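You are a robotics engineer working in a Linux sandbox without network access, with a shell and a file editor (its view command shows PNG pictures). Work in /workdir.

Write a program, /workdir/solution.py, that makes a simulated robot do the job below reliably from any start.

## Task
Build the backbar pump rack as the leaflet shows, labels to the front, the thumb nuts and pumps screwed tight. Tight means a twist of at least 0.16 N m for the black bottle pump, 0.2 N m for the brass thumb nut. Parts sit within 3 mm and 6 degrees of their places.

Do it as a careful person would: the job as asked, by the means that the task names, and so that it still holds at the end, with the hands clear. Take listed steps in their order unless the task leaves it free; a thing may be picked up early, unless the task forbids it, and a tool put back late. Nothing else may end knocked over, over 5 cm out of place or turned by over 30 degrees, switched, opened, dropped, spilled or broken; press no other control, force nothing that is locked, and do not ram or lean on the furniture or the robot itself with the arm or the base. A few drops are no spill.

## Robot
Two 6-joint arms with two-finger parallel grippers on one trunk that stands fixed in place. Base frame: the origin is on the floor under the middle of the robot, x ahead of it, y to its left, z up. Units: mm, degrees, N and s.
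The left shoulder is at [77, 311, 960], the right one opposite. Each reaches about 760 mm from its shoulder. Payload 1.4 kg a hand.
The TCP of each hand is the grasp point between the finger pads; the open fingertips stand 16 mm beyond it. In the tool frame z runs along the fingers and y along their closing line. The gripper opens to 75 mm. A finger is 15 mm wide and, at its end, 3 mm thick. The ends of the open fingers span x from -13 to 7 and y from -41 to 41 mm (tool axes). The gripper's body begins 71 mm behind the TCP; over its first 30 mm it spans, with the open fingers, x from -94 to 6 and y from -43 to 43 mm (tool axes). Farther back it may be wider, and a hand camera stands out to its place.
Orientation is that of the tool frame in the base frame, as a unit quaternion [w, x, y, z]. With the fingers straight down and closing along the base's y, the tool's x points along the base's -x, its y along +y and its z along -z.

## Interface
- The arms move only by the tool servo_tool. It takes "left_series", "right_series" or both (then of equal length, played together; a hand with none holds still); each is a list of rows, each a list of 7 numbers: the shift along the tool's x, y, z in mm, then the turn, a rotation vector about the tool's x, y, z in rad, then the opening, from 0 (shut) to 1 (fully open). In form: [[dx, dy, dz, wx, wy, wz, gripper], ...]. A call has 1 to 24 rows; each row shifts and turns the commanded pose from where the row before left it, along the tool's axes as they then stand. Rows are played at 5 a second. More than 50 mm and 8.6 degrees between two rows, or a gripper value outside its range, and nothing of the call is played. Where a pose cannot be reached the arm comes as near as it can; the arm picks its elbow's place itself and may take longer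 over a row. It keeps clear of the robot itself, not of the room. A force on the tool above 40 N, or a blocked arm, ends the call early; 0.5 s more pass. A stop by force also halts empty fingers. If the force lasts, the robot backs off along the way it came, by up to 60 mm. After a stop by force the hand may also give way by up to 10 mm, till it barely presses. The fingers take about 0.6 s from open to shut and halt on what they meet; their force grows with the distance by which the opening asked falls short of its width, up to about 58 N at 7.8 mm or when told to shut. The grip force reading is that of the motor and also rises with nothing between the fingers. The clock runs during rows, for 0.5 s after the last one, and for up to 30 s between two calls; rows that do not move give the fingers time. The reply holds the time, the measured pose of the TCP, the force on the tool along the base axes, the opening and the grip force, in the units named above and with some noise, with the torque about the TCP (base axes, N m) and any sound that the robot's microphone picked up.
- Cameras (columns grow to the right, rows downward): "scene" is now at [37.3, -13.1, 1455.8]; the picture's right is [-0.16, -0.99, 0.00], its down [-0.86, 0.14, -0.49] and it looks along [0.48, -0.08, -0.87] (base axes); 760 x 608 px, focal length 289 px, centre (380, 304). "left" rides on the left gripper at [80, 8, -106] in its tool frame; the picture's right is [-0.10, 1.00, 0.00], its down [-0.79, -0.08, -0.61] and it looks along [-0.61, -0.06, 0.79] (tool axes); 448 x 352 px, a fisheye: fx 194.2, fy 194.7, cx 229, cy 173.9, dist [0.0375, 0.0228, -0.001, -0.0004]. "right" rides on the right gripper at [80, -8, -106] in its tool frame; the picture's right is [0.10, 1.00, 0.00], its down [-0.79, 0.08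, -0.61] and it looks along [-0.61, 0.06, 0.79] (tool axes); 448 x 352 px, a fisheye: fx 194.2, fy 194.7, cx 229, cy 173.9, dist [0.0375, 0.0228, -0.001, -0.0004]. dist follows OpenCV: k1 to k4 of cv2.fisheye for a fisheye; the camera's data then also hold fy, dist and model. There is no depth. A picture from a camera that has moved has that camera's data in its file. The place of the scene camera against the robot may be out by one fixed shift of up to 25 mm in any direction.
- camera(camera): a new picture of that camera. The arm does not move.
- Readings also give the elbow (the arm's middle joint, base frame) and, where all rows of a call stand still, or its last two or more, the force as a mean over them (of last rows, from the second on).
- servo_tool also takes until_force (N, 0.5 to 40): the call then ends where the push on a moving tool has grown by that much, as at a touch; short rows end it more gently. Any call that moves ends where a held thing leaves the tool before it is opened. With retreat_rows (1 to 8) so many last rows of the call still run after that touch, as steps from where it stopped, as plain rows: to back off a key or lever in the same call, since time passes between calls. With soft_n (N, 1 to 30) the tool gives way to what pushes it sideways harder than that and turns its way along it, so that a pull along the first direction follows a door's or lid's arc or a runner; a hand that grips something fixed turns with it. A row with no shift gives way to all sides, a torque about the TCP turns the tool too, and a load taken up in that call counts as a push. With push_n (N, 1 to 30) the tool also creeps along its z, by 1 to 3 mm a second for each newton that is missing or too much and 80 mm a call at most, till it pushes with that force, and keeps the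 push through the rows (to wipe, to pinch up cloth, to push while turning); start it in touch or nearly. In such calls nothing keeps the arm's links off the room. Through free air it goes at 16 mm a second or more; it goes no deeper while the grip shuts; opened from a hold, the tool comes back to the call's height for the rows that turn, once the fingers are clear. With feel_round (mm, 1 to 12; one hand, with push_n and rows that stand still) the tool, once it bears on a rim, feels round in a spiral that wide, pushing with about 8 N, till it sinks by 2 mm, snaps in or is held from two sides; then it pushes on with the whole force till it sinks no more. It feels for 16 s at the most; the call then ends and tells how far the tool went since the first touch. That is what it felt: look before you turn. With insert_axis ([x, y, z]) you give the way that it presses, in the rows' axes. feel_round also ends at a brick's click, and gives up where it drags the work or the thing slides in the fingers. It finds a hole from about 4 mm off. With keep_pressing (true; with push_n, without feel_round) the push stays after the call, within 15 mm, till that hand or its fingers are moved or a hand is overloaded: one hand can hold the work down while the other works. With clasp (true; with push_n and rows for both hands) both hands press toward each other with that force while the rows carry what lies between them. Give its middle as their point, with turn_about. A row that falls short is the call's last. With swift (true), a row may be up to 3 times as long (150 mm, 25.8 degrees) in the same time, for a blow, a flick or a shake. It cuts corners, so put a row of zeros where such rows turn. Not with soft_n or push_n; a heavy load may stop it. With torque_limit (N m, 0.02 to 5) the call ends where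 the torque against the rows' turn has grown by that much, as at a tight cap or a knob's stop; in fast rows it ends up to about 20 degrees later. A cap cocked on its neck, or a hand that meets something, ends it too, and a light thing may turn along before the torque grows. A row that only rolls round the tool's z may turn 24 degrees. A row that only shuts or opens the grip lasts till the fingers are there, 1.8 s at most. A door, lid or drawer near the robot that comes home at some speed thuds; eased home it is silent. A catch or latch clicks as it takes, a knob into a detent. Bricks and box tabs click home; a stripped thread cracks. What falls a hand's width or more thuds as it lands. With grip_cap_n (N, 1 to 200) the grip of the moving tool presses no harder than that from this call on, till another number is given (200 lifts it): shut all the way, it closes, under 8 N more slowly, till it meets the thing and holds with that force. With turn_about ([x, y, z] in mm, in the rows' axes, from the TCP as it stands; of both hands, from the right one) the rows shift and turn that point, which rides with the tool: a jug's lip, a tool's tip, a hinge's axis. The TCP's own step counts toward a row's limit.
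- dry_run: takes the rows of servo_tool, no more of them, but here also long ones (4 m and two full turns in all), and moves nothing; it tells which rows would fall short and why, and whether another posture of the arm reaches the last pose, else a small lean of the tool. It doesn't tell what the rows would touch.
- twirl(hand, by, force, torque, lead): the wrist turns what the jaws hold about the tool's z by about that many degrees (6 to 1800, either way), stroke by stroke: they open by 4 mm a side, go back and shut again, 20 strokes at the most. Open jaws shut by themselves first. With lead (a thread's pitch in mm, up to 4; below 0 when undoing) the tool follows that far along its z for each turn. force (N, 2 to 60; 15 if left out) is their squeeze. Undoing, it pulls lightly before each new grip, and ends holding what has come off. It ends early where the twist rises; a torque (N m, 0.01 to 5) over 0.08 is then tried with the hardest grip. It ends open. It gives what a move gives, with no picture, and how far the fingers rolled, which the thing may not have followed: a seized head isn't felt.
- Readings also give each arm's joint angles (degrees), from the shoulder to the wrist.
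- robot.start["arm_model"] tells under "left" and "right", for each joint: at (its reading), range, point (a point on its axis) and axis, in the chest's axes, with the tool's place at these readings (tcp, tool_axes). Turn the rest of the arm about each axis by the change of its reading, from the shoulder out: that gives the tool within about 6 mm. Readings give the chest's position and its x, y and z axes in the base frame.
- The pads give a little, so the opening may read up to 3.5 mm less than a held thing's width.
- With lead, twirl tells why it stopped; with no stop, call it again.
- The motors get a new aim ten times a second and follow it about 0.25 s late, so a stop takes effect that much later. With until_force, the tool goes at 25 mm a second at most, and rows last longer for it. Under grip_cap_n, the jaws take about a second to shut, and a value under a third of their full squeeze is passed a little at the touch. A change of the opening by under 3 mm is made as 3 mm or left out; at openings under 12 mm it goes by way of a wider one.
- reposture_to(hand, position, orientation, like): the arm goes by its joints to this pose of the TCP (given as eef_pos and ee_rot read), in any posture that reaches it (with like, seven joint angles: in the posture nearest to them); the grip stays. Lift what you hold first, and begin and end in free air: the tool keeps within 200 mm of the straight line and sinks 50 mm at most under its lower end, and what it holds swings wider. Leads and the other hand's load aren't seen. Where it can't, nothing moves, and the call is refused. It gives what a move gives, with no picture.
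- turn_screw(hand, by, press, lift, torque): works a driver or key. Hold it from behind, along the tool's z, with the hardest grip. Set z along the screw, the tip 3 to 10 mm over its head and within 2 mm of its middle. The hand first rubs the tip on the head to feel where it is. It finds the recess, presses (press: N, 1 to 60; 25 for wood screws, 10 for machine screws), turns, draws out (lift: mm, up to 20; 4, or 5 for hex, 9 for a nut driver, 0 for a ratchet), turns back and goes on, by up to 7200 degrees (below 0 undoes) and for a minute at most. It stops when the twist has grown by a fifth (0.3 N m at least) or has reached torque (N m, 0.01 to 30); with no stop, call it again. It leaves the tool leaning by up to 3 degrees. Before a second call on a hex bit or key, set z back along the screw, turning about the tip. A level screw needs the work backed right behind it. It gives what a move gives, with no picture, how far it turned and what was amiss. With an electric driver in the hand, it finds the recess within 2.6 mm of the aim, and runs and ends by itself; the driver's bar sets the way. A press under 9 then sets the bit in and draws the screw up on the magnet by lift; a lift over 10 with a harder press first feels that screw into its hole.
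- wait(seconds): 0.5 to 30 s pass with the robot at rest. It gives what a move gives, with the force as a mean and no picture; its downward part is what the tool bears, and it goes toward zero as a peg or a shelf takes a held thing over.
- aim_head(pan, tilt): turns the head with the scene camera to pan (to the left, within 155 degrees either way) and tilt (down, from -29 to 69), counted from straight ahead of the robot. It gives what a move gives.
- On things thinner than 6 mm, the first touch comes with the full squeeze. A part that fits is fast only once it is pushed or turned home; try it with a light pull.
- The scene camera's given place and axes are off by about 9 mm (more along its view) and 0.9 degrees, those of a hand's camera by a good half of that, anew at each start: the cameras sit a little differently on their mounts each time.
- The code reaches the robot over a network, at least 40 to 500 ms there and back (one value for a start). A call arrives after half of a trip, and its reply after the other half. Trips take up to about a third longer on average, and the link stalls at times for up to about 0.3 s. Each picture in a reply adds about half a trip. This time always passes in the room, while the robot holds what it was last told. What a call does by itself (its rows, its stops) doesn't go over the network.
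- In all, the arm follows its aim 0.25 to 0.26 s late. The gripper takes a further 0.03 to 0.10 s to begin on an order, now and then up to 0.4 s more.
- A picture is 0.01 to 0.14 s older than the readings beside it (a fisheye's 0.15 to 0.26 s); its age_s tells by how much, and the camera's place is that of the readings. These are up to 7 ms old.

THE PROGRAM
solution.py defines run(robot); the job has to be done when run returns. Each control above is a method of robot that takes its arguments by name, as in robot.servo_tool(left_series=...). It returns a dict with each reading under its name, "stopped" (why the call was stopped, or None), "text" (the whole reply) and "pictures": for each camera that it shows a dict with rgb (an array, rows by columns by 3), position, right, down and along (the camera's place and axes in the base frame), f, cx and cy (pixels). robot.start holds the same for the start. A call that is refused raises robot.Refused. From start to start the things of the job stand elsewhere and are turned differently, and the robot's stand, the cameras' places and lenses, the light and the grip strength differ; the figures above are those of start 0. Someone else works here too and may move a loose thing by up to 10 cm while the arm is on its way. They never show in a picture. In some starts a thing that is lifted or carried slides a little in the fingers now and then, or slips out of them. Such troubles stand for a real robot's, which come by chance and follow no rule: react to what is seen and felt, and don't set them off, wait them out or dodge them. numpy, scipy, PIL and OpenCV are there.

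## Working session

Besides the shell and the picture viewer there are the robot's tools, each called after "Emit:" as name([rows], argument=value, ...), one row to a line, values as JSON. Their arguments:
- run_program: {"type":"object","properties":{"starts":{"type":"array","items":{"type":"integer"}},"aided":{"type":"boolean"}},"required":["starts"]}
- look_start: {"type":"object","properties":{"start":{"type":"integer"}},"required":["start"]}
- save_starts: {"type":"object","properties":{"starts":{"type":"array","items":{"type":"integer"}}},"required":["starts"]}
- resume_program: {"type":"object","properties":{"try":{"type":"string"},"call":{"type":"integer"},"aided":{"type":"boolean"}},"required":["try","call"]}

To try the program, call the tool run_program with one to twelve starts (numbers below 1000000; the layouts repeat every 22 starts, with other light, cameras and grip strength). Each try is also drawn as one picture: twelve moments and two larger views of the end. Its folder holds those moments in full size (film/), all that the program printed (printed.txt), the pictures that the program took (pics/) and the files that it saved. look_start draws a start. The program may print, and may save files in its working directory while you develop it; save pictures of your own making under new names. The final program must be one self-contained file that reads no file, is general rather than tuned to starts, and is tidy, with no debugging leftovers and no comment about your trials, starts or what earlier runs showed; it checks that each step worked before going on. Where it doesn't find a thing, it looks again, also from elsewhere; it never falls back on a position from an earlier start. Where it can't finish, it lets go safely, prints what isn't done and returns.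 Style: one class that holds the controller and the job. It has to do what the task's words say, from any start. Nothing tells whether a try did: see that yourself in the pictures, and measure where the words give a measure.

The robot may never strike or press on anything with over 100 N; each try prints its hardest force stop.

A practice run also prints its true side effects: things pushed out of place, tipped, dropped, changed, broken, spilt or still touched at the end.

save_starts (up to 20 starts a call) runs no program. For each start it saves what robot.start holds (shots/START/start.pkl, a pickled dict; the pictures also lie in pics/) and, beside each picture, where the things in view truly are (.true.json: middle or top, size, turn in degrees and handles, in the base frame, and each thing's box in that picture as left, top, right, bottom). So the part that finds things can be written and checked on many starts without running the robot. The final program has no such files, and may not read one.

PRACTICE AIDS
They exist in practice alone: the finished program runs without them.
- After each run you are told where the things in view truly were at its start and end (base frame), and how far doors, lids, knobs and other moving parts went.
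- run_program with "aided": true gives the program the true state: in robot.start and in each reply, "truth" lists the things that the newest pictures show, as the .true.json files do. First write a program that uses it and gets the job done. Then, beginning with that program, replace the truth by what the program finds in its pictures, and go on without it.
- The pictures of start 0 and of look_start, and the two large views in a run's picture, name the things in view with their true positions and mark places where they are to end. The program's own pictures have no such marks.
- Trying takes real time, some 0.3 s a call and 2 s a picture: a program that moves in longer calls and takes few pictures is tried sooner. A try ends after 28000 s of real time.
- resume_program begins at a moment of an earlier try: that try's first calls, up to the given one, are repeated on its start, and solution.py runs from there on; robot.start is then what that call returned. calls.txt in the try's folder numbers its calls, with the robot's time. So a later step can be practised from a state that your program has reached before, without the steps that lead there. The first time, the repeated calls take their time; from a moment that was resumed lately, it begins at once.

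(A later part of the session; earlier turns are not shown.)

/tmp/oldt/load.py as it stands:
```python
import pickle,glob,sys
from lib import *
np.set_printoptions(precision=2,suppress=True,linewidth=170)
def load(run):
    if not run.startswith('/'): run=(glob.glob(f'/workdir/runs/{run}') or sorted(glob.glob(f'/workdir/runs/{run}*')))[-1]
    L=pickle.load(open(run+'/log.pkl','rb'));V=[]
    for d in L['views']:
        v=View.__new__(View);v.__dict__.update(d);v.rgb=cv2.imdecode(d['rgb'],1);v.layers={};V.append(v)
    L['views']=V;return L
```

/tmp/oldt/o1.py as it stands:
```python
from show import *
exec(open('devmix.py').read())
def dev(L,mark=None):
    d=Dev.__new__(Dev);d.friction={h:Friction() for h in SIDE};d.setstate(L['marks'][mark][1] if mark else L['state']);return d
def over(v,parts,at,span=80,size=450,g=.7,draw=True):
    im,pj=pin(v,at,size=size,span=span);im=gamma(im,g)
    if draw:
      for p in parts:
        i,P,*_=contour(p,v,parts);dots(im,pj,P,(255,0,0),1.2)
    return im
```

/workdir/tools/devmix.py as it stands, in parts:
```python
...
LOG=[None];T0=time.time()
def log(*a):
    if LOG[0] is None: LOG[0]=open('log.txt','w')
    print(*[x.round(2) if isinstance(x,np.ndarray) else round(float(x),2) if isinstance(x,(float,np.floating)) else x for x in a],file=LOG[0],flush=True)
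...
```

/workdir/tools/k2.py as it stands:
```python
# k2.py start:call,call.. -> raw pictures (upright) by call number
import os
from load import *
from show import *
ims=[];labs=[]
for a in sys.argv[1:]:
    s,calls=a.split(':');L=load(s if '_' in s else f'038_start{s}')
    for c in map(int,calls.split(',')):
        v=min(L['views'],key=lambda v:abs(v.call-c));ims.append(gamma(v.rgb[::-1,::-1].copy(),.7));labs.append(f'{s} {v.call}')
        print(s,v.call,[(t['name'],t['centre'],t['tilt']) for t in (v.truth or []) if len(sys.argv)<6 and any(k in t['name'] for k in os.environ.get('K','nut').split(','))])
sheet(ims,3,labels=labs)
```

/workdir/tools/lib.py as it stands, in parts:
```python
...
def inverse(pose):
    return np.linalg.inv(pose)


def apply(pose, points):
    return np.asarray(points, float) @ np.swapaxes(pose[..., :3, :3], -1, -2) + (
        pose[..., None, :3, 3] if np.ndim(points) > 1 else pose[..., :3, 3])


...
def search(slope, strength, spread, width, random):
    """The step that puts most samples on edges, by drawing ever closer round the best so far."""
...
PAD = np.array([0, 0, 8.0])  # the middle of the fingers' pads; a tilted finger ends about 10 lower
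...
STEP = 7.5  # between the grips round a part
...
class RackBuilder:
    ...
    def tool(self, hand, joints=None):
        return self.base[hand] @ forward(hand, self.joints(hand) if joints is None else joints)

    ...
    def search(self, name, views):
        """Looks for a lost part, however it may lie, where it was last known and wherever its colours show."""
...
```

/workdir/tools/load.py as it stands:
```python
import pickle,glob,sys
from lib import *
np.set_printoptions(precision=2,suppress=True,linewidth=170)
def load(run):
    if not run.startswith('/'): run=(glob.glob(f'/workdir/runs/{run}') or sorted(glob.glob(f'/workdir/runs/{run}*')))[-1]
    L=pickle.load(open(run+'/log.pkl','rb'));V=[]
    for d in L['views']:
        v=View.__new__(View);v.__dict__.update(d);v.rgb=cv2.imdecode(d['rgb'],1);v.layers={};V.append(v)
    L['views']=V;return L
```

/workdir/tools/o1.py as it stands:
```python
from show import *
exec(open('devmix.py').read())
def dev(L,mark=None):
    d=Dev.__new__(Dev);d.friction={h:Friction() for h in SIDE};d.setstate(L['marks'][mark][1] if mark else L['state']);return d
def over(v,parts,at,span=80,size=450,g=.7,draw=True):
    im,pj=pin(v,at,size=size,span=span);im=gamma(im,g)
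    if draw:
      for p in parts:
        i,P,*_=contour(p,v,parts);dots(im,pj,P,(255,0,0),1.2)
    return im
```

```bash
cd /workdir; for s in 46 62; do echo "== $s"; grep -n -B7 "TROUBLE" runs/040_start$s/log.txt | grep -vE "settle|MARK" | cut -c1-190 | head -48; done
```

```text
== 46
39-61 131 colour 0.95
40-61 131 match rack 1 [0.33] 10.8 [ 1.5  -0.77  0.16  0.02  0.01 -0.39]
41-61 131 match rack 1 [0.5] 16.63 [ 3.67  1.8   0.15  0.02  0.03 -0.83]
42-62 131 in hand purple bottle 0.55 [ 0.1  -0.13  1.39 -0.16 -0.13 -1.44] 22.6
43-62 131 colour 0.97
44-62 131 match rack 1 [0.33] 11.01 [ 1.53 -0.87  0.18  0.03  0.02 -0.43]
45-62 131 match rack 1 [0.5] 16.89 [ 3.67  1.76  0.17  0.02  0.03 -0.78]
46:62 131 TROUBLE the rack is not where it was
--
55-69 141 colour 0.93
56-69 141 match rack 1 [0.34] 11.01 [ 1.23 -0.19 -0.   -0.01  0.   -0.25]
57-69 141 match rack 1 [0.46] 14.33 [ 2.52  0.82 -0.9  -0.05  0.05 -0.51]
58-70 141 in hand purple bottle 0.5 [ 0.05 -0.07  1.13 -0.14  0.05 -1.6 ] 22.6
59-70 141 colour 0.95
60-70 141 match rack 1 [0.35] 11.22 [ 1.23 -0.19 -0.01 -0.01  0.01 -0.26]
61-70 141 match rack 1 [0.5] 15.6 [ 2.38  0.89 -0.88 -0.06  0.03 -0.65]
62:70 141 TROUBLE the rack is not where it was
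--
360-309 519 colour 0.94
361-309 519 match rack 1 [0.26] 11.55 [-0.53  0.34 -0.15 -0.02 -0.    0.16]
362-309 519 match rack 1 [0.44] 16.29 [-0.98  0.29 -2.73 -0.1   0.08  0.03]
363-310 519 in hand purple bottle 0.62 [-0.05 -0.51 -0.13 -0.51 -1.23 -0.99] 23.2
364-310 519 colour 0.94
365-310 519 match rack 1 [0.29] 12.28 [-0.18  0.4   0.06 -0.   -0.    0.1 ]
366-310 519 match rack 1 [0.49] 17.61 [ 0.16  0.73 -2.61 -0.13  0.05  0.15]
367:310 519 TROUBLE the rack is not where it was
--
377-317 528 colour 0.96
378-317 528 match rack 1 [0.35] 11.33 [ 0.39 -0.3   0.03  0.    0.   -0.12]
379-317 528 match rack 1 [0.57] 10.32 [ 4.71 -3.53  1.38  0.08 -0.01 -1.3 ]
380-318 528 in hand purple bottle 0.61 [-0.06 -0.53 -0.17 -0.45 -1.33 -0.98] 23.2
381-318 528 colour 0.98
382-318 528 match rack 1 [0.36] 11.81 [ 0.28 -0.2   0.04  0.    0.   -0.08]
383-318 528 match rack 1 [0.56] 10.03 [ 4.65 -3.58  1.32  0.08 -0.   -1.31]
384:318 528 TROUBLE the rack is not where it was
== 62
40-62 135 colour 0.95
41-62 135 match rack 1 [0.] 0.0 [ 2.09 -1.09  0.27  0.04  0.03 -0.59]
42-62 135 match rack 1 [0.] 0.0 [ 2.32 -1.62 -0.47 -0.02 -0.   -0.63]
43-63 135 in hand purple bottle 0.6 [ 0.05 -0.48  1.43 -0.26  0.44 -0.91] 23.0
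44-63 135 colour 0.97
45-63 135 match rack 1 [0.] 0.0 [ 2.11 -1.26 -0.12  0.01  0.03 -0.61]
46-63 135 match rack 1 [0.] 0.0 [ 2.34 -1.62 -0.45 -0.02 -0.01 -0.64]
47:63 135 TROUBLE the rack is not where it was
--
56-70 145 colour 0.96
57-70 145 match rack 1 [0.35] 9.14 [-0.52  0.8   0.16  0.01 -0.01  0.22]
58-70 145 match rack 1 [0.51] 5.66 [ 3.49  1.29  0.74  0.01 -0.   -0.57]
59-71 145 in hand purple bottle 0.57 [-0.02 -0.38  1.62 -0.38  0.97 -1.16] 23.0
60-71 145 colour 0.95
61-71 145 match rack 1 [0.38] 9.94 [-0.62  1.07  0.23  0.01 -0.01  0.24]
62-71 145 match rack 1 [0.56] 6.13 [ 3.63  1.22  0.74  0.   -0.   -0.55]
63:71 145 TROUBLE the rack is not where it was
--
194-229 430 touched 2 [-2.35  0.  ] 0.63 [-0.29 -0.33 -2.63] [ 0.03  1.09 -0.25 -0.4  -0.05  0.1 ]
195-230 431 lowered [ 4.54  2.82 18.44  0.53 -1.18  0.13] [-0.27  1.64  0.35 -0.67 -0.62  0.61]
196-231 433 lowered [ 8.2   6.01 19.27  0.91 -1.5   0.31] [-0.2   0.16  0.13  0.23 -0.31 -0.3 ]
197-232 435 lowered [ 9.02  5.87 19.09  0.72 -1.34  0.16] [-0.15  0.25 -0.03  0.02 -0.43 -0.26]
199-235 438 in hand orange bottle 0.72 [ 0.24 -0.09 -0.49  0.37 -5.96 -0.26] 22.7
200-235 438 colour 0.9
201:235 438 TROUBLE the orange bottle has slid in the fingers
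--
292-346 641 lowered [-6.72 -3.91 17.57 -0.76  1.27  0.03] [-0.14  1.08  0.75 -0.09 -0.2  -0.26]
293-347 643 lowered [-10.54  -6.05  16.21  -0.94   1.49  -0.17] [-0.15 -0.34 -0.01  0.99 -0.36 -0.71]
294-348 645 lowered [-12.41  -7.04  14.81  -0.91   1.48  -0.2 ] [-0.17 -0.35  0.02  0.96 -0.41 -0.71]
297-352 650 in hand orange bottle 0.57 [ 0.31 -0.34 -0.71 -0.49 -6.38 -0.01] 22.7
298-352 650 colour 0.93
299:352 650 TROUBLE the orange bottle has slid in the fingers
```

```bash
cd /workdir/tools; cat > z6.py <<'E'
from o1 import *
import re
LOG[0]=open('/dev/null','w')
R={}
for run in sorted(glob.glob('/workdir/runs/04[01]_start*')):
    L=pickle.load(open(run+'/log.pkl','rb'));txt=open(run+'/log.txt').read();d=dev(L);C={c[0]:c for c in L['calls']};DR={x[0]:x for x in L['drives']}
    for blk in re.split(r'(?==== STEP)',txt):
        m=re.search(r'MARK (pump \d) tight call (\d+)',blk)
        if not m: continue
        a=int(re.findall(r'\n(\d+) \d+ sweep',blk)[-1]);b=int(m[2])
        for n in range(a,b):
            if n in DR and C[n][2].get('swift'):
                x=DR[n];h=x[1];T,G=d.tool(h,x[9]),d.tool(h,x[8][-1]);e=apply(inverse(G)@T,PAD)-PAD
                rows=C[n][2][h+'_series'];R.setdefault((h,blk[9:10],'front' if rows[-1][6]>.8 else 'grip'),[]).append(np.r_[e,len(rows),C[n][3]['time_s']-C[n-1][3]['time_s'] if 'time_s' in C[n-1][3] else np.nan])
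for k,v in sorted(R.items()): v=np.array(v);print(k,len(v),'mean',np.nanmean(v,0),'sd',np.nanstd(v,0),'max y',np.abs(v[:,1]).max().round(1))
E
OMP_NUM_THREADS=1 python3 z6.py; python3 - <<'E'
import pickle,numpy as np
np.set_printoptions(precision=2,suppress=True,linewidth=170)
L=pickle.load(open('/workdir/runs/041_start21/log.pkl','rb'))
for c in L['calls'][282:287]:
    print(c[0],c[1],{k:v for k,v in c[2].items() if 'series' not in k},c[3].get('time_s'));print(np.array(c[2].get('right_series',[])))
E
```

```text
('left', '7', 'front') 136 mean [-0.46 -0.16 -0.17  7.17  2.36] sd [1.94 1.08 0.86 1.96 0.42] max y 3.6
('left', '7', 'grip') 264 mean [ 0.65  0.32 -0.02  7.25  3.28] sd [1.92 1.42 1.01 3.27 0.5 ] max y 6.1
('left', '8', 'front') 163 mean [-1.16 -0.43 -0.24  7.39  2.4 ] sd [1.62 1.06 0.73 2.15 0.49] max y 4.8
('left', '8', 'grip') 299 mean [ 1.3   0.68 -0.07  7.56  3.39] sd [2.19 1.4  0.84 3.63 0.47] max y 5.1
('right', '6', 'front') 191 mean [-1.57  0.51  0.2   6.09  2.13] sd [2.11 0.96 0.95 1.46 0.32] max y 3.1
('right', '6', 'grip') 295 mean [1.22 0.84 0.38 9.87 3.87] sd [1.87 1.47 0.85 2.61 0.4 ] max y 4.7
('right', '7', 'front') 26 mean [-1.17  0.04 -0.18  5.46  2.05] sd [1.55 0.75 0.88 0.93 0.25] max y 1.9
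('right', '7', 'grip') 48 mean [-1.81 -0.36 -1.4   9.33  3.63] sd [2.78 1.23 2.33 3.31 0.57] max y 3.4
('right', '8', 'front') 10 mean [ 0.52 -0.33  0.72  3.3   1.47] sd [2.23 0.97 1.81 0.64 0.21] max y 2.1
('right', '8', 'grip') 20 mean [ 0.11 -0.15 -0.62  7.85  2.97] sd [2.46 1.29 2.8  2.74 0.46] max y 2.9
283 servo_tool {'swift': True} 610.7
[[-0.3  -0.3  -0.9  -0.   -0.    0.    0.88]
 [-0.6  -2.7  -0.5  -0.22  0.01 -0.14  0.88]
 [14.1  -3.5   6.   -0.23  0.04 -0.13  0.88]
 [ 0.4  -1.3  -0.3  -0.11  0.   -0.07  0.88]
 [ 1.1  -2.5  -0.3  -0.23  0.01 -0.13  0.88]
 [ 1.4  -2.1  -0.   -0.23  0.01 -0.13  0.88]
 [ 1.8  -1.6   0.4  -0.22  0.01 -0.13  0.88]
 [ 6.8   0.6   3.6  -0.    0.    0.    0.88]
 [ 2.7   0.    1.5  -0.    0.   -0.    0.59]]
284 servo_tool {'grip_cap_n': 45} 612.2
[[ 0.  0.  0.  0.  0. -0.  0.]]
285 servo_tool {'swift': True} 614.8
[[ -0.1    0.2    0.     0.    -0.     0.01   0.  ]
 [  0.     0.     0.    -0.    -0.     0.     0.67]
 [-25.5   -0.7   -8.3    0.01   0.01  -0.05   0.88]
 [ -0.     2.3    0.8    0.23  -0.01   0.15   0.88]
 [ -2.4    2.    -0.     0.23  -0.02   0.13   0.88]
 [ -1.9    2.3    0.3    0.23  -0.02   0.13   0.88]
 [ -0.7    1.3    0.1    0.11  -0.01   0.07   0.88]
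 [ -0.8    2.7    0.6    0.22  -0.01   0.14   0.88]
 [ 14.5    1.7    7.1    0.23   0.02   0.13   0.88]]
286 camera {'camera': 'right'} None
[]
287 servo_tool {'swift': True} 618.4
[[  0.6   -3.7    2.    -0.01   0.01  -0.     0.88]
 [-14.9   -1.9   -7.9   -0.23  -0.03  -0.14   0.88]
 [ 14.8   -3.6    6.2   -0.23   0.05  -0.13   0.88]
 [  0.3   -1.3   -0.3   -0.11   0.    -0.07   0.88]
 [  1.    -2.5   -0.4   -0.23   0.01  -0.13   0.88]
 [  1.3   -2.    -0.2   -0.23   0.01  -0.13   0.88]
 [  1.7   -1.6    0.2   -0.22   0.01  -0.13   0.88]
 [  6.9    0.7    3.7   -0.     0.     0.     0.88]
 [  2.7   -0.     1.5   -0.     0.     0.     0.59]]
```

```bash
cd /workdir; for s in 46 62; do echo "== $s"; grep -E "STEP|plan |TROUBLE|ERR|match rack|touched|DONE|entered" runs/040_start$s/log.txt | head -64 | cut -c1-150; done; cd tools;  K=xxx OMP_NUM_THREADS=1 python3 k2.py 040_start46:61,69,309 040_start62:62,70,229 >/dev/null
```

```text
== 46
=== STEP 0 ['purple bottle']
43 70 plan purple bottle left [ 1.96 10.   25.12 33.19] -31.62 65.0 23.0
57 125 match rack 1 [0.9] 108.36 [-1.2   1.28 -0.81  0.    0.02 -0.04]
   ERR purple bottle [ 0.9 -0.  -1.1] tilt 1 0.4 az 49 rack [524.0, 15.0, 801.0] -90.0
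61 131 match rack 1 [0.33] 10.8 [ 1.5  -0.77  0.16  0.02  0.01 -0.39]
61 131 match rack 1 [0.5] 16.63 [ 3.67  1.8   0.15  0.02  0.03 -0.83]
62 131 match rack 1 [0.33] 11.01 [ 1.53 -0.87  0.18  0.03  0.02 -0.43]
62 131 match rack 1 [0.5] 16.89 [ 3.67  1.76  0.17  0.02  0.03 -0.78]
62 131 TROUBLE the rack is not where it was
65 135 match rack 1 [0.77] 94.33 [ 0.72  0.15  0.28  0.04  0.01 -0.19]
   ERR purple bottle [ 1.7  0.2 -0.8] tilt 1 1.0 az 51 rack [524.0, 15.0, 801.0] -90.0
69 141 match rack 1 [0.34] 11.01 [ 1.23 -0.19 -0.   -0.01  0.   -0.25]
69 141 match rack 1 [0.46] 14.33 [ 2.52  0.82 -0.9  -0.05  0.05 -0.51]
70 141 match rack 1 [0.35] 11.22 [ 1.23 -0.19 -0.01 -0.01  0.01 -0.26]
70 141 match rack 1 [0.5] 15.6 [ 2.38  0.89 -0.88 -0.06  0.03 -0.65]
70 141 TROUBLE the rack is not where it was
126 237 match rack 18 [0.79] 6466.93 [ 0.11 -1.93  0.62 -0.12 -0.01  0.24]
133 252 plan purple bottle left [-2.58 10.   27.36 29.98] -39.53 70.0 23.0
149 281 match rack 1 [0.85] 99.24 [ 0.28  1.74 -0.75 -0.01  0.03  0.02]
   ERR purple bottle [ 2.6  0.2 -1.5] tilt 1 0.4 az 39 rack [524.0, 15.0, 801.0] -90.0
153 286 match rack 1 [0.4] 20.21 [ 1.93  0.    0.5   0.02  0.   -0.25]
153 286 match rack 1 [0.43] 14.59 [ 4.8  -5.86 -0.61 -0.01  0.06 -0.97]
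154 286 match rack 1 [0.39] 19.67 [ 2.14 -0.05  0.52  0.02  0.   -0.28]
154 286 match rack 1 [0.68] 20.53 [ 4.83 -7.73 -1.16 -0.07  0.01 -1.63]
   ERR purple bottle [ 9.3 -9.2 -2.1] tilt 1 0.5 az 40 rack [524.0, 15.0, 801.0] -90.0
162 301 touched 0 [-0.4  0. ] 0.26 [ 0.62 -2.53  4.5 ] [-0.04  1.91 -0.13  0.24  0.13  0.09]
166 306 match rack 1 [0.47] 24.22 [-0.03  0.09  0.06  0.01  0.   -0.04]
166 306 match rack 1 [0.51] 27.78 [-0.25  3.45  0.23  0.04  0.   -1.09]
   ERR purple bottle [ 9.  -9.2 -2.1] tilt 2 0.8 az 40 rack [524.0, 15.0, 801.0] -90.0
168 310 touched 1 [-0.4  0. ] 0.7 [ 0.62 -2.74  4.28] [-0.04  1.88 -0.38  0.21  0.09  0.27]
172 314 match rack 1 [0.41] 23.03 [-0.04  0.02  0.06  0.01  0.01 -0.04]
172 314 match rack 1 [0.49] 27.22 [ 2.62  6.01 -1.55 -0.03  0.08 -0.79]
   ERR purple bottle [ 9.5 -8.8 -1.8] tilt 1 1.1 az 39 rack [524.0, 15.0, 801.0] -90.0
176 322 touched 2 [-2.35  0.  ] 0.74 [-0.95 -3.29  4.15] [-0.15  1.64 -0.29  0.21  0.05  0.06]
180 326 match rack 1 [0.55] 24.94 [ 0.68 -0.16 -0.06 -0.02  0.01 -0.06]
   ERR purple bottle [11.2 -7.7 -3.3] tilt 2 1.8 az 42 rack [524.0, 15.0, 801.0] -90.0
182 330 touched 3 [1.55 0.  ] 0.68 [ 3.12 -3.42  4.23] [-0.03  1.61 -0.36  0.36  0.11  0.1 ]
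186 335 match rack 1 [0.5] 25.25 [ 0.27 -0.34 -0.17 -0.    0.02 -0.05]
186 335 match rack 1 [0.62] 32.38 [ 1.01 -1.72 -0.48  0.07  0.18  0.64]
   ERR purple bottle [11.6 -7.4 -2.7] tilt 1 0.3 az 38 rack [524.0, 15.0, 801.0] -90.0
190 342 touched 4 [-0.4  1.5] 0.23 [ 2.08 -0.03  4.24] [-0.11  1.44  0.02 -0.09 -0.43 -0.06]
194 347 match rack 1 [0.51] 28.32 [ 0.38  0.76  0.47 -0.   -0.02  0.2 ]
194 347 match rack 1 [0.5] 28.59 [ 2.37  5.54 -0.37  0.01  0.06 -0.39]
   ERR purple bottle [10.3 -8.  -2.3] tilt 1 1.7 az 41 rack [524.0, 15.0, 801.0] -90.0
200 358 touched 5 [-0.4 -1.5] 0.33 [ 0.46 -2.81  3.45] [-0.03  1.59 -0.21  0.13 -0.03  0.11]
204 362 match rack 1 [0.46] 22.11 [-0.78 -0.41 -0.67 -0.01  0.03 -0.11]
204 362 match rack 1 [0.57] 30.24 [ 2.74  4.66 -2.97 -0.17  0.06 -0.36]
   ERR purple bottle [11.4 -7.2 -3. ] tilt 1 0.4 az 38 rack [524.0, 15.0, 801.0] -90.0
209 371 touched 6 [-0.4  0. ] 0.28 [ 0.83 -1.77  4.3 ] [-0.18  1.69 -0.37  0.27 -0.04  0.05]
213 376 match rack 1 [0.47] 26.41 [-0.64  1.57  0.42 -0.02 -0.03  0.51]
213 376 match rack 1 [0.52] 28.61 [ 2.86  6.66 -1.38 -0.08  0.08  0.45]
   ERR purple bottle [ 8.1 -9.7 -3. ] tilt 0 0.8 az 38 rack [524.0, 15.0, 801.0] -90.0
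219 387 touched 7 [-2.35  0.  ] 0.86 [-1.69 -2.29  3.54] [-0.18  1.53 -0.08  0.36 -0.1   0.19]
222 390 match rack 1 [0.51] 22.13 [ 1.11 -1.42 -0.38  0.03  0.05 -0.58]
222 390 match rack 1 [0.63] 28.22 [ 5.82  6.13 -3.11 -0.08  0.18 -1.18]
   ERR purple bottle [12.2 -6.8 -1.9] tilt 1 1.4 az 41 rack [524.0, 15.0, 801.0] -90.0
224 394 touched 8 [1.55 0.  ] 0.72 [ 4.13 -2.65  4.2 ] [ 0.04  1.62 -0.46  0.85  0.03  0.56]
232 404 match rack 1 [0.41] 20.62 [-0.83  1.21  0.26 -0.01 -0.02  0.43]
232 404 match rack 1 [0.38] 19.18 [-1.35  0.6  -1.82 -0.08  0.07  0.5 ]
   ERR purple bottle [ 9.6 -6.  -1.9] tilt 1 0.3 az 38 rack [524.0, 15.0, 801.0] -90.0
237 413 touched 9 [-0.4  1.5] 0.93 [ 2.24 -0.14  4.39] [-0.12  1.69 -0.6   0.56 -0.24  0.29]
244 420 match rack 1 [0.47] 24.95 [-0.02 -0.94 -0.45 -0.    0.03 -0.19]
244 420 match rack 1 [0.59] 31.24 [ 2.77 -0.57 -2.21 -0.11  0.12  0.67]
   ERR purple bottle [ 9.9 -8.2 -2.7] tilt 2 0.9 az 41 rack [524.0, 15.0, 801.0] -90.0
== 62
=== STEP 0 ['purple bottle']
43 70 plan purple bottle right [ 3.03  8.63 49.92 52.99] 23.92 70.0 23.0
58 130 match rack 1 [0.81] 92.08 [ 1.    0.96  0.63  0.05  0.02 -0.11]
   ERR purple bottle [ 3.9  0.5 -0.5] tilt 2 1.2 az 41 rack [487.0, -395.0, 801.0] -135.0
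62 135 match rack 1 [0.] 0.0 [ 2.09 -1.09  0.27  0.04  0.03 -0.59]
62 135 match rack 1 [0.] 0.0 [ 2.32 -1.62 -0.47 -0.02 -0.   -0.63]
63 135 match rack 1 [0.] 0.0 [ 2.11 -1.26 -0.12  0.01  0.03 -0.61]
63 135 match rack 1 [0.] 0.0 [ 2.34 -1.62 -0.45 -0.02 -0.01 -0.64]
63 135 TROUBLE the rack is not where it was
66 139 match rack 1 [0.81] 82.26 [-0.26 -0.42 -0.24  0.03  0.03 -0.11]
   ERR purple bottle [ 3.   0.4 -0.3] tilt 1 0.3 az 40 rack [487.0, -395.0, 801.0] -135.0
70 145 match rack 1 [0.35] 9.14 [-0.52  0.8   0.16  0.01 -0.01  0.22]
70 145 match rack 1 [0.51] 5.66 [ 3.49  1.29  0.74  0.01 -0.   -0.57]
71 145 match rack 1 [0.38] 9.94 [-0.62  1.07  0.23  0.01 -0.01  0.24]
71 145 match rack 1 [0.56] 6.13 [ 3.63  1.22  0.74  0.   -0.   -0.55]
71 145 TROUBLE the rack is not where it was
125 243 match rack 18 [0.73] 5670.42 [-0.61 -0.39 -0.44 -0.04 -0.09  0.26]
139 276 plan purple bottle right [ 1.66  9.66 11.02 17.94] 64.51 45.0 23.0
166 327 match rack 1 [0.72] 134.59 [-0.64 -0.06 -0.13  0.04  0.04 -0.05]
   ERR purple bottle [ 1.6  0.6 -1.2] tilt 1 0.7 az 75 rack [487.0, -395.0, 801.0] -135.0
171 335 match rack 1 [0.8] 78.73 [-1.04 -0.79 -0.16  0.03  0.01 -0.01]
   ERR purple bottle [ 1.   0.2 -0.1] tilt 1 0.2 az 75 rack [487.0, -395.0, 801.0] -135.0
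172 337 touched 0 [-0.4  0. ] 0.55 [-0.13 -0.23 -6.5 ] [-0.05  0.14  0.53 -0.29  0.06  0.08]
175 342 entered 0 [  0.88   0.44 -19.56]
179 345 match rack 1 [0.83 0.64] 180.19 [ 1.08 -0.76  1.44  0.02 -0.13  0.  ]
DONE 345 purple bottle [-0.24 -0.06  0.8  -0.15  0.05  0.3 ] <569 -375 809 y-133 t0> <487 -395 801 y-135 t0>
=== STEP 1 ['orange bottle']
179 345 plan orange bottle right [ 9.24 10.   83.82 91.  ] 44.8 50.0 23.0
197 379 match rack 1 [0.81 0.54] 245.62 [ 0.17  1.8  -0.51  0.04  0.06  0.05]
   ERR orange bottle [ 1.5 -0.1 -0.3] tilt 1 1.2 az 32 rack [487.0, -395.0, 801.0] -135.0
201 384 match rack 1 [0.68 0.5 ] 151.46 [-0.26 -0.38  0.58 -0.02  0.01 -0.02]
   ERR orange bottle [ 1.  -0.8 -0.2] tilt 1 0.4 az 32 rack [487.0, -395.0, 801.0] -135.0
202 387 touched 0 [-0.4  0. ] 0.39 [-1.    0.29 -2.5 ] [-0.02  1.14 -0.37  0.06 -0.11  0.01]
208 395 match rack 1 [0.64 0.51] 145.41 [-0.58 -0.1  -0.16  0.01 -0.    0.06]
   ERR orange bottle [ 0.8 -0.8  0.3] tilt 4 4.4 az 32 rack [487.0, -395.0, 801.0] -135.0
212 402 touched 1 [-0.4  0. ] 0.44 [ 0.3   0.41 -2.48] [ 0.01  1.15 -0.23 -0.47 -0.07  0.03]
223 419 match rack 1 [0.63 0.53] 140.41 [ 0.29  0.76 -0.21  0.    0.06 -0.03]
   ERR orange bottle [1.  0.2 0.1] tilt 5 3.9 az 33 rack [487.0, -395.0, 801.0] -135.0
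229 430 touched 2 [-2.35  0.  ] 0.63 [-0.29 -0.33 -2.63] [ 0.03  1.09 -0.25 -0.4  -0.05  0.1 ]
235 438 TROUBLE the orange bottle has slid in the fingers
285 524 match rack 18 [0.72 0.65] 6502.49 [ 0.42 -0.63 -0.53 -0.1  -0.08  0.  ]
292 544 plan orange bottle right [ 9.13 10.   80.73 87.84] 42.24 50.0 23.0
308 579 match rack 1 [0.82 0.  ] 204.48 [0.56 0.13 0.39 0.04 0.01 0.01]
   ERR orange bottle [ 1.4 -0.8 -0.6] tilt 1 1.2 az 32 rack [487.0, -395.0, 801.0] -135.0
312 585 match rack 1 [0.66 0.41] 141.45 [-1.23  0.4   0.14  0.05  0.02 -0.02]
   ERR orange bottle [-0.3 -0.5 -0.6] tilt 1 0.8 az 32 rack [487.0, -395.0, 801.0] -135.0
315 590 touched 0 [-0.4  0. ] 0.28 [-0.63  0.1  -1.6 ] [ 0.14  1.25 -0.44 -0.01  0.13  0.01]
327 610 match rack 1 [0.63 0.53] 136.74 [-0.05 -0.9   0.21 -0.02 -0.02  0.02]
   ERR orange bottle [ 0.2 -0.6  0.3] tilt 2 2.1 az 32 rack [487.0, -395.0, 801.0] -135.0
332 619 touched 1 [-0.4  0. ] 0.52 [ 0.14  0.42 -4.97] [ 0.15  0.59 -0.16 -0.03  0.21 -0.02]
339 629 match rack 1 [0.65 0.53] 113.81 [-0.49 -0.24  0.47  0.02  0.02 -0.13]
   ERR orange bottle [ 0.6 -0.7  0.9] tilt 1 0.9 az 31 rack [487.0, -395.0, 801.0] -135.0
345 639 touched 2 [-2.35  0.  ] 0.78 [-1.21 -0.01 -2.76] [ 0.05  0.98 -0.3  -0.01  0.13 -0.06]
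352 650 TROUBLE the orange bottle has slid in the fingers
403 739 match rack 18 [0.72 0.66] 6255.94 [ 1.25  0.61 -1.35 -0.06 -0.05  0.08]
409 757 plan orange bottle right [ 6.8  10.   87.54 93.77] 21.34 55.0 23.0
425 790 match rack 1 [0.74 0.77] 280.32 [ 0.2   0.12  0.49  0.   -0.    0.04]
   ERR orange bottle [ 0.5 -0.4 -0.6] tilt 1 0.3 az 9 rack [487.0, -395.0, 801.0] -135.0
429 795 match rack 1 [0.74 0.5 ] 208.37 [ 0.07 -0.2   0.44  0.01  0.05 -0.15]
   ERR orange bottle [ 0.5 -0.1  0.3] tilt 1 0.3 az 8 rack [487.0, -395.0, 801.0] -135.0
433 803 touched 0 [-0.4  0. ] 0.64 [ 0.42 -0.01 -4.68] [ 0.02  0.8  -0.17  0.23  0.15 -0.23]
435 806 entered 0 [  1.02   1.1  -20.87]
439 810 match rack 1 [0.73 0.63 0.56] 329.39 [-0.74  0.79  0.06 -0.    0.03  0.02]
DONE 810 orange bottle [ 0.26  0.46  0.9   0.16 -0.17  0.01] <518 -426 809 y-135 t0> <487 -395 801 y-135 t0>
```

View /workdir/v/a.png

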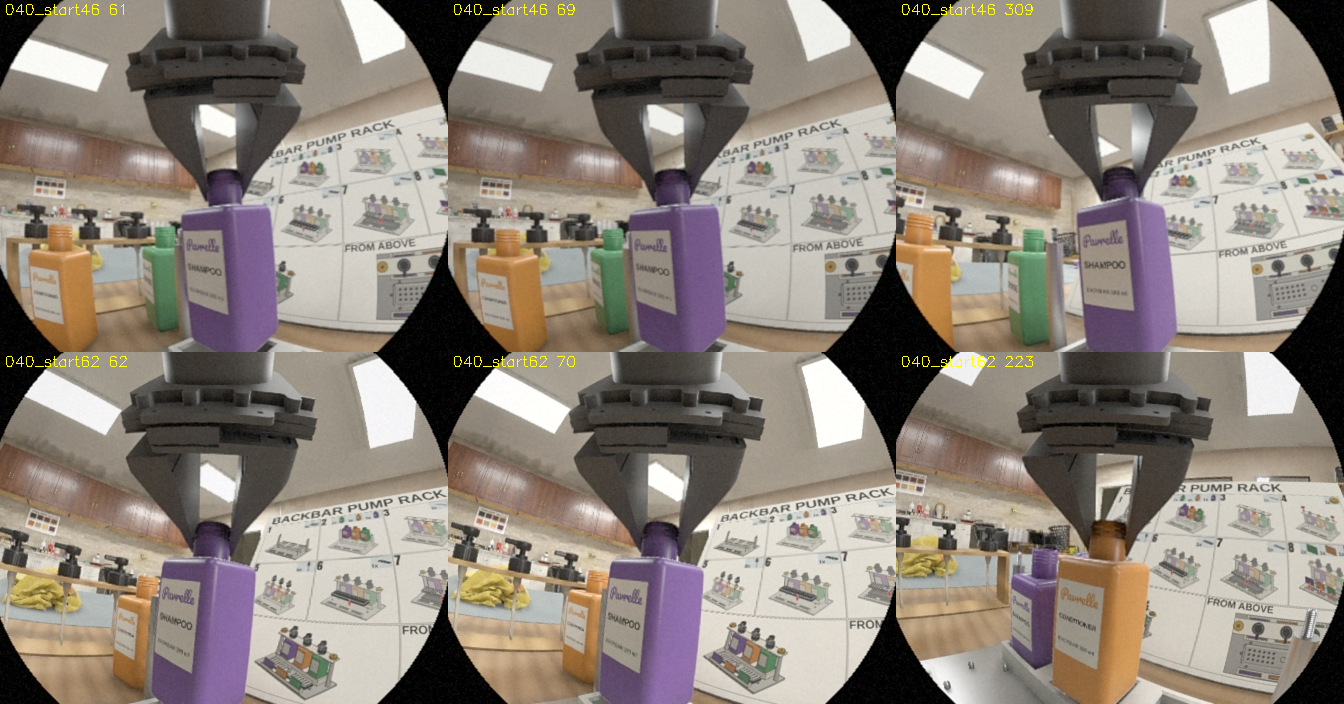

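```bash
cd /workdir; for s in 50 55; do echo "== $s"; awk '/=== STEP 4/,/=== STEP 6/' runs/040_start$s/log.txt | grep -E "STEP|plan |TROUBLE|ERR|touched|DONE|entered|pulled|twisted" | sed -E 's/rack \[.*//' | awk '/ERR/{e=$0;next} /touched/{print substr($0,1,95), substr(e,7,60);next} {print substr($0,1,110)}' | head -70; done
```

```text
== 50
=== STEP 4 ['nut 1', 'nut 2']
171 348 plan nut 1 left [ 2.73  7.81 25.35 25.35] -82.52 50.0 25.5
197 405 touched 0 [-1.1  0. ] 0.22 [-1.13 -0.01 -1.55] [-0.13  1.16  0.03 -0.39 -0.14  0.02]  nut 1 [2.9 1.3 2. ] tilt 1 0.5 az 8 
198 408 twisted [ 1.02 -0.89 -0.51]
199 409 pulled 9.5 8.65 [-0.1, 0.1, -1.4]
200 410 pulled 14 12.72 [-0.7, 0.1, -1.4]
206 421 touched 1 [-1.1  0. ] 0.24 [-0.83 -0.15 -2.32] [ 0.01  0.97  0.08 -0.52 -0.04  0.02]  nut 1 [3.2 0.8 2.1] tilt 0 1.3 az 9 
207 423 twisted [ 1.54 -1.01  0.2 ]
208 424 pulled 9.5 7.72 [-0.7, -1.1, -2.1]
209 426 pulled 14 13.71 [0.5, 0.8, -1.4]
215 436 touched 2 [-2.4  0. ] 0.34 [-2.41 -0.06 -3.16] [ 0.01  0.96 -0.13 -0.42 -0.07  0.03]  nut 1 [3.2 0.8 1.7] tilt 2 1.4 az 9 
216 439 twisted [ 0.18  1.38 -1.97]
217 440 pulled 9.5 0.5 [2.0, -1.5, -7.3]
217 440 entered 2 [-3.35 -1.1  -4.62]
DONE 648 nut 1 [ 0.    0.    0.1   0.   -0.   36.07] <566 189 859 y-38 t0> <524 66 801 y-90 t0>
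=== STEP 5 ['nut 1', 'nut 2']
299 648 plan nut 2 right [-1.08  7.54 10.95 17.25] -14.98 25.0 25.5
306 666 TROUBLE the nut 2 is not where it was
352 757 plan nut 2 right [ 7.22  8.87 68.52 70.93] -72.71 40.0 25.5
376 804 touched 0 [-1.1  0. ] 0.17 [-2.01  0.65 -1.15] [ 0.06  1.31 -0.49  0.2   0.06 -0.05]  nut 2 [0.2 1.2 1. ] tilt 1 0.2 az 53 
385 819 touched 1 [-1.1  0. ] 0.63 [-1.18 -0.06 -0.68] [-0.06  1.17 -0.48  0.11  0.   -0.05]  nut 2 [0.5 0.9 1. ] tilt 1 0.6 az 53 
389 825 touched 2 [-2.4  0. ] 0.4 [-3.59  0.68 -1.01] [-0.01  1.13 -0.45  0.1  -0.04 -0.17]  nut 2 [0.3 0.6 0.4] tilt 0 0.6 az 54 
396 836 touched 3 [0.2 0. ] 0.49 [-0.64  0.41 -0.71] [-0.06  1.   -0.13 -0.05  0.04 -0.1 ]  nut 2 [-0.2  0.4  0.5] tilt 2 1.6 az 55 
402 845 touched 4 [-1.1  1. ] 0.41 [-1.34  1.   -0.85] [-0.09  0.94 -0.18 -0.07 -0.09 -0.05]  nut 2 [-0.3  0.8  1. ] tilt 1 0.9 az 55 
409 856 touched 5 [-1.1 -1. ] 0.55 [-1.98 -0.42 -0.85] [-0.08  0.92 -0.15 -0.07 -0.03 -0.01]  nut 2 [0.6 1.1 0.3] tilt 1 1.1 az 53 
414 864 touched 6 [-1.1  0. ] 0.36 [-3.05  0.72 -0.87] [-0.09  1.22 -0.63  0.02 -0.07 -0.07]  nut 2 [-0.1  0.4 -0. ] tilt 2 1.9 az 56 
420 874 touched 7 [-2.4  0. ] 0.31 [-2.93  0.17 -1.25] [-0.18  0.91 -0.26 -0.07 -0.06 -0.08]  nut 2 [-0.1  1.3  0.9] tilt 2 1.6 az 55 
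427 885 touched 8 [0.2 0. ] 0.39 [-0.68  0.41 -1.43] [-0.19  0.88 -0.24 -0.09 -0.1  -0.07]  nut 2 [-0.4  0.7  0.5] tilt 3 2.8 az 56 
432 892 touched 9 [-1.1  1. ] 0.24 [-1.31  0.83 -0.73] [-0.09  0.93 -0.27 -0.09 -0.09 -0.04]  nut 2 [0.3 0.7 0.5] tilt 2 1.9 az 55 
439 903 touched 10 [-1.1 -1. ] 0.38 [-1.33 -0.96 -1.16] [-0.05  0.84 -0.24 -0.1  -0.13 -0.02]  nut 2 [0.  0.1 0.9] tilt 2 2.1 az 53 
447 916 touched 11 [-2.4 -1. ] 0.41 [-2.26 -1.14 -1.06] [-0.04  0.92 -0.27 -0.19 -0.19 -0.  ]  nut 2 [0.6 0.9 0.3] tilt 3 2.2 az 53 
453 925 touched 12 [-2.4  1. ] 0.08 [-2.94  1.31 -0.74] [-0.04  0.93 -0.27 -0.1  -0.11 -0.03]  nut 2 [-0.2  1.   0.7] tilt 2 1.7 az 53 
459 935 touched 13 [0.2 1. ] 0.46 [ 0.1   1.34 -0.41] [-0.02  0.95 -0.24 -0.24 -0.22 -0.04]  nut 2 [-0.5  0.4  1. ] tilt 3 2.2 az 53 
467 948 touched 14 [ 0.2 -1. ] 0.16 [ 0.72 -1.36 -0.88] [-0.07  0.88 -0.29 -0.24 -0.2   0.04]  nut 2 [-0.   0.5  0.5] tilt 3 2.5 az 54 
476 963 touched 15 [-3.7  0. ] 0.16 [-3.08 -0.43 -0.64] [ 0.11  0.87 -0.4  -0.02 -0.21  0.05]  nut 2 [0.1 1.1 0.4] tilt 2 1.5 az 54 
482 973 touched 16 [1.5 0. ] 0.25 [ 1.28  0.02 -0.19] [-0.07  1.15 -0.41  0.06 -0.01  0.  ]  nut 2 [0.3 0.4 0.5] tilt 4 3.7 az 55 
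490 986 touched 17 [-3.7  1. ] 0.26 [-3.19  1.02 -0.91] [-0.02  1.08 -0.4  -0.04 -0.16  0.01]  nut 2 [0.3 0.4 0.6] tilt 2 1.4 az 54 
496 996 touched 18 [-3.7 -1. ] 0.51 [-4.5  -0.49 -1.19] [-0.1   1.11 -0.56  0.2  -0.16 -0.1 ]  nut 2 [-0.1  1.   0.4] tilt 4 3.1 az 56 
502 1006 touched 19 [ 1.5 -1. ] 0.33 [ 1.23 -0.66 -0.82] [-0.04  1.14 -0.52  0.04 -0.23  0.09]  nut 2 [0.4 0.4 0.4] tilt 3 1.5 az 54 
506 1012 touched 20 [1.5 1. ] 0.12 [ 1.52  1.07 -1.22] [-0.07  1.18 -0.7   0.39 -0.28  0.  ]  nut 2 [0.2 0.5 0.3] tilt 3 1.3 az 53 
510 1018 touched 21 [-5.  0.] 0.33 [-5.62  0.85 -1.22] [-0.    1.22 -0.64  0.01 -0.13  0.11]  nut 2 [0.6 1.1 0.4] tilt 1 0.7 az 53 
515 1026 touched 22 [2.8 0. ] 0.26 [ 2.31  0.36 -1.  ] [-0.2   1.15 -0.51  0.05 -0.24 -0.01]  nut 2 [0.2 0.1 0.7] tilt 4 2.2 az 54 
521 1035 touched 23 [-1.1 -2. ] 0.34 [-0.53 -2.24 -0.78] [ 0.04  1.24 -0.67  0.35 -0.15 -0.07]  nut 2 [0.1 0.5 0.7] tilt 2 1.0 az 53 
526 1043 touched 24 [-1.1  2. ] 0.12 [-1.74  2.37 -0.82] [-0.1   1.28 -0.6   0.17 -0.25  0.02]  nut 2 [-0.3  0.8  0.7] tilt 3 1.6 az 53 
536 1060 touched 25 [-5.  1.] 0.41 [-4.45  0.8  -1.44] [-0.16  1.08 -0.4   0.02 -0.27 -0.08]  nut 2 [0.1 0.9 0.4] tilt 2 1.2 az 54 
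543 1072 touched 26 [-5. -1.] 0.31 [-4.67 -0.8  -0.6 ] [-0.08  1.25 -0.57  0.22 -0.09 -0.15]  nut 2 [-0.5  0.7  0.3] tilt 3 2.5 az 55 
544 1074 TROUBLE the nut 2 doesn't go in
601 1189 plan nut 2 right [ 6.73  8.87 59.84 65.19] 46.06 40.0 25.5
626 1238 touched 0 [-1.1  0. ] 0.17 [-1.99  0.18 -4.34] [-0.07  0.95 -0.47  0.23 -0.32  0.14]  nut 2 [0.8 1.7 0.5] tilt 0 0.3 az 60 
627 1240 twisted [-0.34  0.07 -1.38]
628 1242 pulled 9.5 1.55 [-2.8, -2.4, -7.8]
628 1242 entered 0 [-3.33 -1.44 -4.18]
DONE 1444 nut 2 [-0.    0.    0.09  0.   -0.   33.55] <564 -59 859 y106 t0> <522 64 801 y-91 t0>
=== STEP 6 ['pump 1', 'pump 2', 'pump 3']
== 55
=== STEP 4 ['nut 1', 'nut 2']
207 461 plan nut 1 left [ 5.26  8.53 42.02 42.02] -105.0 45.0 25.5
234 523 touched 0 [-1.1  0. ] 0.37 [-2.06  0.02 -4.16] [-0.01  1.02  0.11 -0.69  0.08 -0.32]  nut 1 [0.3 1.1 3.5] tilt 9 0.7 az 15 
235 526 twisted [ 0.58  0.4  -2.4 ]
236 528 pulled 9.5 10.43 [1.9, -0.6, -1.7]
237 529 pulled 14 9.44 [-1.0, -0.1, -1.7]
242 540 touched 1 [-1.1  0. ] 0.24 [-1.45  0.3  -3.86] [ 0.02  0.97  0.1  -0.41  0.04 -0.3 ]  nut 1 [1.1 0.8 3.1] tilt 8 0.4 az 16 
243 543 twisted [ 0.18  0.61 -2.34]
244 544 pulled 9.5 7.52 [-1.4, -0.4, -2.2]
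245 546 pulled 14 10.37 [1.1, -0.5, -1.4]
254 565 touched 2 [-2.4  0. ] 0.33 [-3.53  0.51 -3.29] [-0.02  0.9  -0.02 -0.63  0.01 -0.27]  nut 1 [1.5 0.7 2.4] tilt 8 0.2 az 17 
255 568 twisted [ 1.41  1.56 -2.59]
256 570 pulled 9.5 6.93 [0.0, 0.6, -3.0]
257 571 pulled 14 11.29 [-0.2, 0.3, -3.1]
263 583 touched 3 [0.2 0. ] 0.27 [-0.33  0.18 -2.1 ] [ 0.01  1.02  0.03 -0.55  0.05 -0.11]  nut 1 [2.3 1.5 2.7] tilt 8 1.5 az 18 
269 594 touched 4 [-1.1  1. ] 0.32 [-0.94  0.52 -1.5 ] [-0.03  1.09  0.05 -0.52  0.05 -0.13]  nut 1 [1.8 1.3 1.8] tilt 7 0.6 az 16 
273 600 touched 5 [-1.1 -1. ] 0.29 [-1.83 -0.16 -3.86] [-0.11  0.84 -0.07 -0.39  0.13 -0.08]  nut 1 [1.3 1.6 2.1] tilt 7 0.8 az 17 
274 603 twisted [-0.03  1.59 -1.64]
275 605 pulled 9.5 6.75 [-0.1, 0.1, -2.1]
276 606 pulled 14 10.97 [-0.8, -0.2, -2.3]
282 618 touched 6 [-1.1  0. ] 0.44 [-1.82 -0.14 -2.22] [-0.01  1.02 -0.09 -0.45  0.11 -0.09]  nut 1 [1.2 1.3 1.9] tilt 6 0.6 az 17 
287 627 touched 7 [-2.4  0. ] 0.44 [-2.44 -0.31 -4.23] [-0.08  0.62  0.13 -0.24  0.04 -0.18]  nut 1 [1.1 1.2 1.8] tilt 6 0.5 az 17 
288 630 twisted [ 0.15  2.01 -1.06]
289 631 pulled 9.5 9.43 [-0.5, 0.3, -2.2]
290 633 pulled 14 12.57 [-0.3, -0.2, -3.1]
294 641 touched 8 [0.2 0. ] 0.38 [ 0.24  0.56 -0.96] [-0.    1.19 -0.34 -0.09  0.04 -0.12]  nut 1 [1.7 1.7 2.1] tilt 7 1.1 az 19 
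303 658 touched 9 [-1.1  1. ] 0.15 [-1.31  1.41 -1.34] [-0.07  1.12 -0.22 -0.32 -0.01 -0.31]  nut 1 [1.  1.5 1.6] tilt 7 1.4 az 18 
308 667 touched 10 [-1.1 -1. ] 0.32 [-1.6  -0.9  -2.49] [-0.02  0.97 -0.22 -0.32  0.06 -0.3 ]  nut 1 [1.1 1.4 1.7] tilt 7 1.7 az 19 
309 670 twisted [-0.07  2.11 -0.33]
310 672 pulled 9.5 9.13 [-0.2, -0.4, -2.7]
311 673 pulled 14 13.21 [-0.6, -0.2, -2.8]
319 689 touched 11 [-2.4 -1. ] 0.42 [-2.82 -0.6  -2.73] [-0.13  0.94 -0.27 -0.34  0.02 -0.28]  nut 1 [1.1 1.3 1.8] tilt 5 0.5 az 17 
320 692 twisted [ 0.28  1.58 -1.71]
321 694 pulled 9.5 9.09 [-0.3, 0.2, -1.6]
322 695 pulled 14 14.68 [-2.3, 0.9, -2.5]
328 707 touched 12 [-2.4  1. ] 0.47 [-1.64  1.48 -1.95] [-0.01  1.07 -0.38 -0.22  0.1  -0.21]  nut 1 [2.  1.7 1.8] tilt 5 0.4 az 17 
335 720 touched 13 [0.2 1. ] 0.32 [ 0.83  1.32 -1.16] [ 0.02  1.11 -0.45  0.07  0.02 -0.18]  nut 1 [2.1 1.6 1.7] tilt 6 0.6 az 19 
343 736 touched 14 [ 0.2 -1. ] 0.38 [ 0.88 -1.24 -1.52] [-0.01  1.16 -0.47 -0.32  0.11 -0.2 ]  nut 1 [2.3 1.2 2.6] tilt 7 2.1 az 18 
350 748 touched 15 [-3.7  0. ] 0.35 [-2.66  0.63 -2.94] [-0.03  1.   -0.49 -0.11  0.06 -0.11]  nut 1 [2.3 1.3 2.4] tilt 6 1.0 az 18 
351 751 twisted [ 1.31  1.82 -2.38]
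352 753 pulled 9.5 1.18 [6.5, -2.3, -8.5]
352 753 entered 15 [-2.31  0.73 -4.14]
DONE 1025 nut 1 [ 0.    0.    0.19  0.    0.   68.44] <565 139 859 y156 t0> <523 16 801 y-89 t0>
=== STEP 5 ['nut 1', 'nut 2']
457 1025 plan nut 2 right [ 7.75  8.63 78.3  81.59] 37.5 40.0 25.5
481 1080 touched 0 [-1.1  0. ] 0.54 [-1.61  0.72 -0.03] [-0.08  1.17 -0.23 -0.12 -0.1   0.11]  nut 2 [-0.3 -0.5  0.2] tilt 2 1.0 az 40 
489 1094 touched 1 [-1.1  0. ] 0.34 [-2.64  0.77 -0.39] [-0.03  1.14 -0.41  0.02  0.01  0.04]  nut 2 [-0.7  0.3  0.4] tilt 2 1.0 az 40 
494 1104 touched 2 [-2.4  0. ] 0.45 [-2.73  0.55 -0.69] [ 0.03  0.85 -0.04 -0.16 -0.04  0.09]  nut 2 [-1.5 -0.3  0.7] tilt 3 2.2 az 42 
500 1115 touched 3 [0.2 0. ] 0.24 [-0.46  0.35 -0.54] [ 0.14  0.93 -0.3   0.07  0.11  0.14]  nut 2 [-1.4  0.3  0.7] tilt 4 2.9 az 41 
508 1130 touched 4 [-1.1  1. ] 0.53 [-1.52  1.08  0.9 ] [ 0.04  1.08 -0.33  0.23  0.   -0.01]  nut 2 [-1.3 -0.4  1. ] tilt 3 2.2 az 41 
515 1144 touched 5 [-1.1 -1. ] 0.39 [-1.32 -0.64 -0.17] [ 0.13  0.94 -0.19  0.08  0.04 -0.03]  nut 2 [-1.8 -0.4  0.7] tilt 4 2.9 az 40 
520 1152 touched 6 [-1.1  0. ] 0.3 [-1.14 -0.11 -0.17] [ 0.08  0.93 -0.19 -0.05 -0.03  0.01]  nut 2 [-1.3  0.   1. ] tilt 3 2.6 az 41 
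525 1162 touched 7 [-2.4  0. ] 0.25 [-3.63  0.5  -0.47] [-0.    1.13 -0.52  0.16 -0.04 -0.04]  nut 2 [-1.1 -0.3  0.8] tilt 3 2.7 az 40 
531 1172 touched 8 [0.2 0. ] 0.23 [-0.73  0.02 -0.86] [ 0.08  0.87 -0.21  0.12 -0.02 -0.01]  nut 2 [-0.8  0.7  1. ] tilt 4 3.0 az 39 
542 1195 touched 9 [-1.1  1. ] 0.71 [-0.45  0.28 -1.11] [ 0.05  0.94 -0.39  0.18 -0.06  0.04]  nut 2 [-1.9  0.4  0.3] tilt 4 3.2 az 39 
549 1209 touched 10 [-1.1 -1. ] 0.14 [-1.34 -0.81  0.13] [ 0.11  1.23 -0.66  0.35  0.02  0.07]  nut 2 [-0.8 -0.3  0.4] tilt 2 1.5 az 38 
556 1222 touched 11 [-2.4 -1. ] 0.42 [-0.62 -1.88 -0.26] [ 0.05  1.08 -0.6   0.16  0.02  0.11]  nut 2 [-1.7 -0.1  1.2] tilt 2 1.6 az 38 
566 1242 touched 12 [-2.4  1. ] 0.66 [-2.51  1.34 -0.79] [-0.03  1.25 -1.01  0.58 -0.07  0.03]  nut 2 [-1.1 -0.1  0.4] tilt 3 2.0 az 40 
572 1254 touched 13 [0.2 1. ] 0.49 [ 0.19  1.31 -0.37] [ 0.07  1.19 -0.96  0.74  0.02  0.02]  nut 2 [-1.6  0.3  0.8] tilt 4 3.2 az 38 
583 1277 touched 14 [ 0.2 -1. ] 0.67 [ 0.08 -0.89 -1.28] [ 0.07  1.24 -0.88  0.54 -0.15 -0.01]  nut 2 [-1.9  0.4  1. ] tilt 3 2.5 az 39 
589 1288 touched 15 [-3.7  0. ] 0.5 [-3.55 -0.03 -0.61] [-0.02  1.35 -1.    0.71 -0.12  0.07]  nut 2 [-1.6  0.1  0.6] tilt 2 1.6 az 39 
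594 1298 touched 16 [1.5 0. ] 0.43 [ 1.37  0.52 -0.65] [ 0.09  1.22 -0.92  0.71 -0.05 -0.11]  nut 2 [-1.9  0.4  0.6] tilt 4 3.0 az 38 
600 1309 touched 17 [-3.7  1. ] 0.2 [-3.09  0.84 -0.81] [ 0.09  1.16 -0.85  0.89 -0.21 -0.09]  nut 2 [-1.7  0.3  1.3] tilt 3 2.0 az 38 
606 1321 touched 18 [-3.7 -1. ] 0.22 [-3.25 -0.83 -1.04] [-0.03  1.13 -0.73  0.58 -0.16 -0.01]  nut 2 [-1.7  0.1  0.7] tilt 3 2.6 az 38 
610 1329 touched 19 [ 1.5 -1. ] 0.34 [ 2.26 -0.93 -0.59] [ 0.02  1.17 -0.94  0.78 -0.07  0.02]  nut 2 [-1.7  0.4  0.7] tilt 4 3.5 az 40 
616 1340 touched 20 [1.5 1. ] 0.31 [ 1.57  1.   -0.13] [ 0.06  1.39 -1.18  0.84 -0.06 -0.06]  nut 2 [-1.7 -0.4  0.3] tilt 4 3.0 az 40 
621 1350 touched 21 [-5.  0.] 0.12 [-4.96 -0.02 -1.55] [ 0.06  1.18 -1.06  0.81 -0.11  0.06]  nut 2 [-1.2 -0.3  1.2] tilt 3 2.3 az 38 
630 1368 touched 22 [2.8 0. ] 0.42 [ 3.13 -0.   -0.46] [ 0.03  1.27 -0.96  0.69 -0.16  0.  ]  nut 2 [-1.4 -0.3  1.3] tilt 5 3.8 az 39 
639 1386 touched 23 [-1.1 -2. ] 0.48 [-0.6  -1.74 -0.24] [ 0.04  1.28 -0.98  0.74 -0.18 -0.09]  nut 2 [-1.2  0.3  0.4] tilt 4 2.9 az 38 
645 1397 touched 24 [-1.1  2. ] 0.43 [-0.93  1.99 -0.83] [ 0.06  1.26 -0.98  0.75 -0.17 -0.06]  nut 2 [-1.7  0.4  1.1] tilt 4 3.1 az 39 
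```

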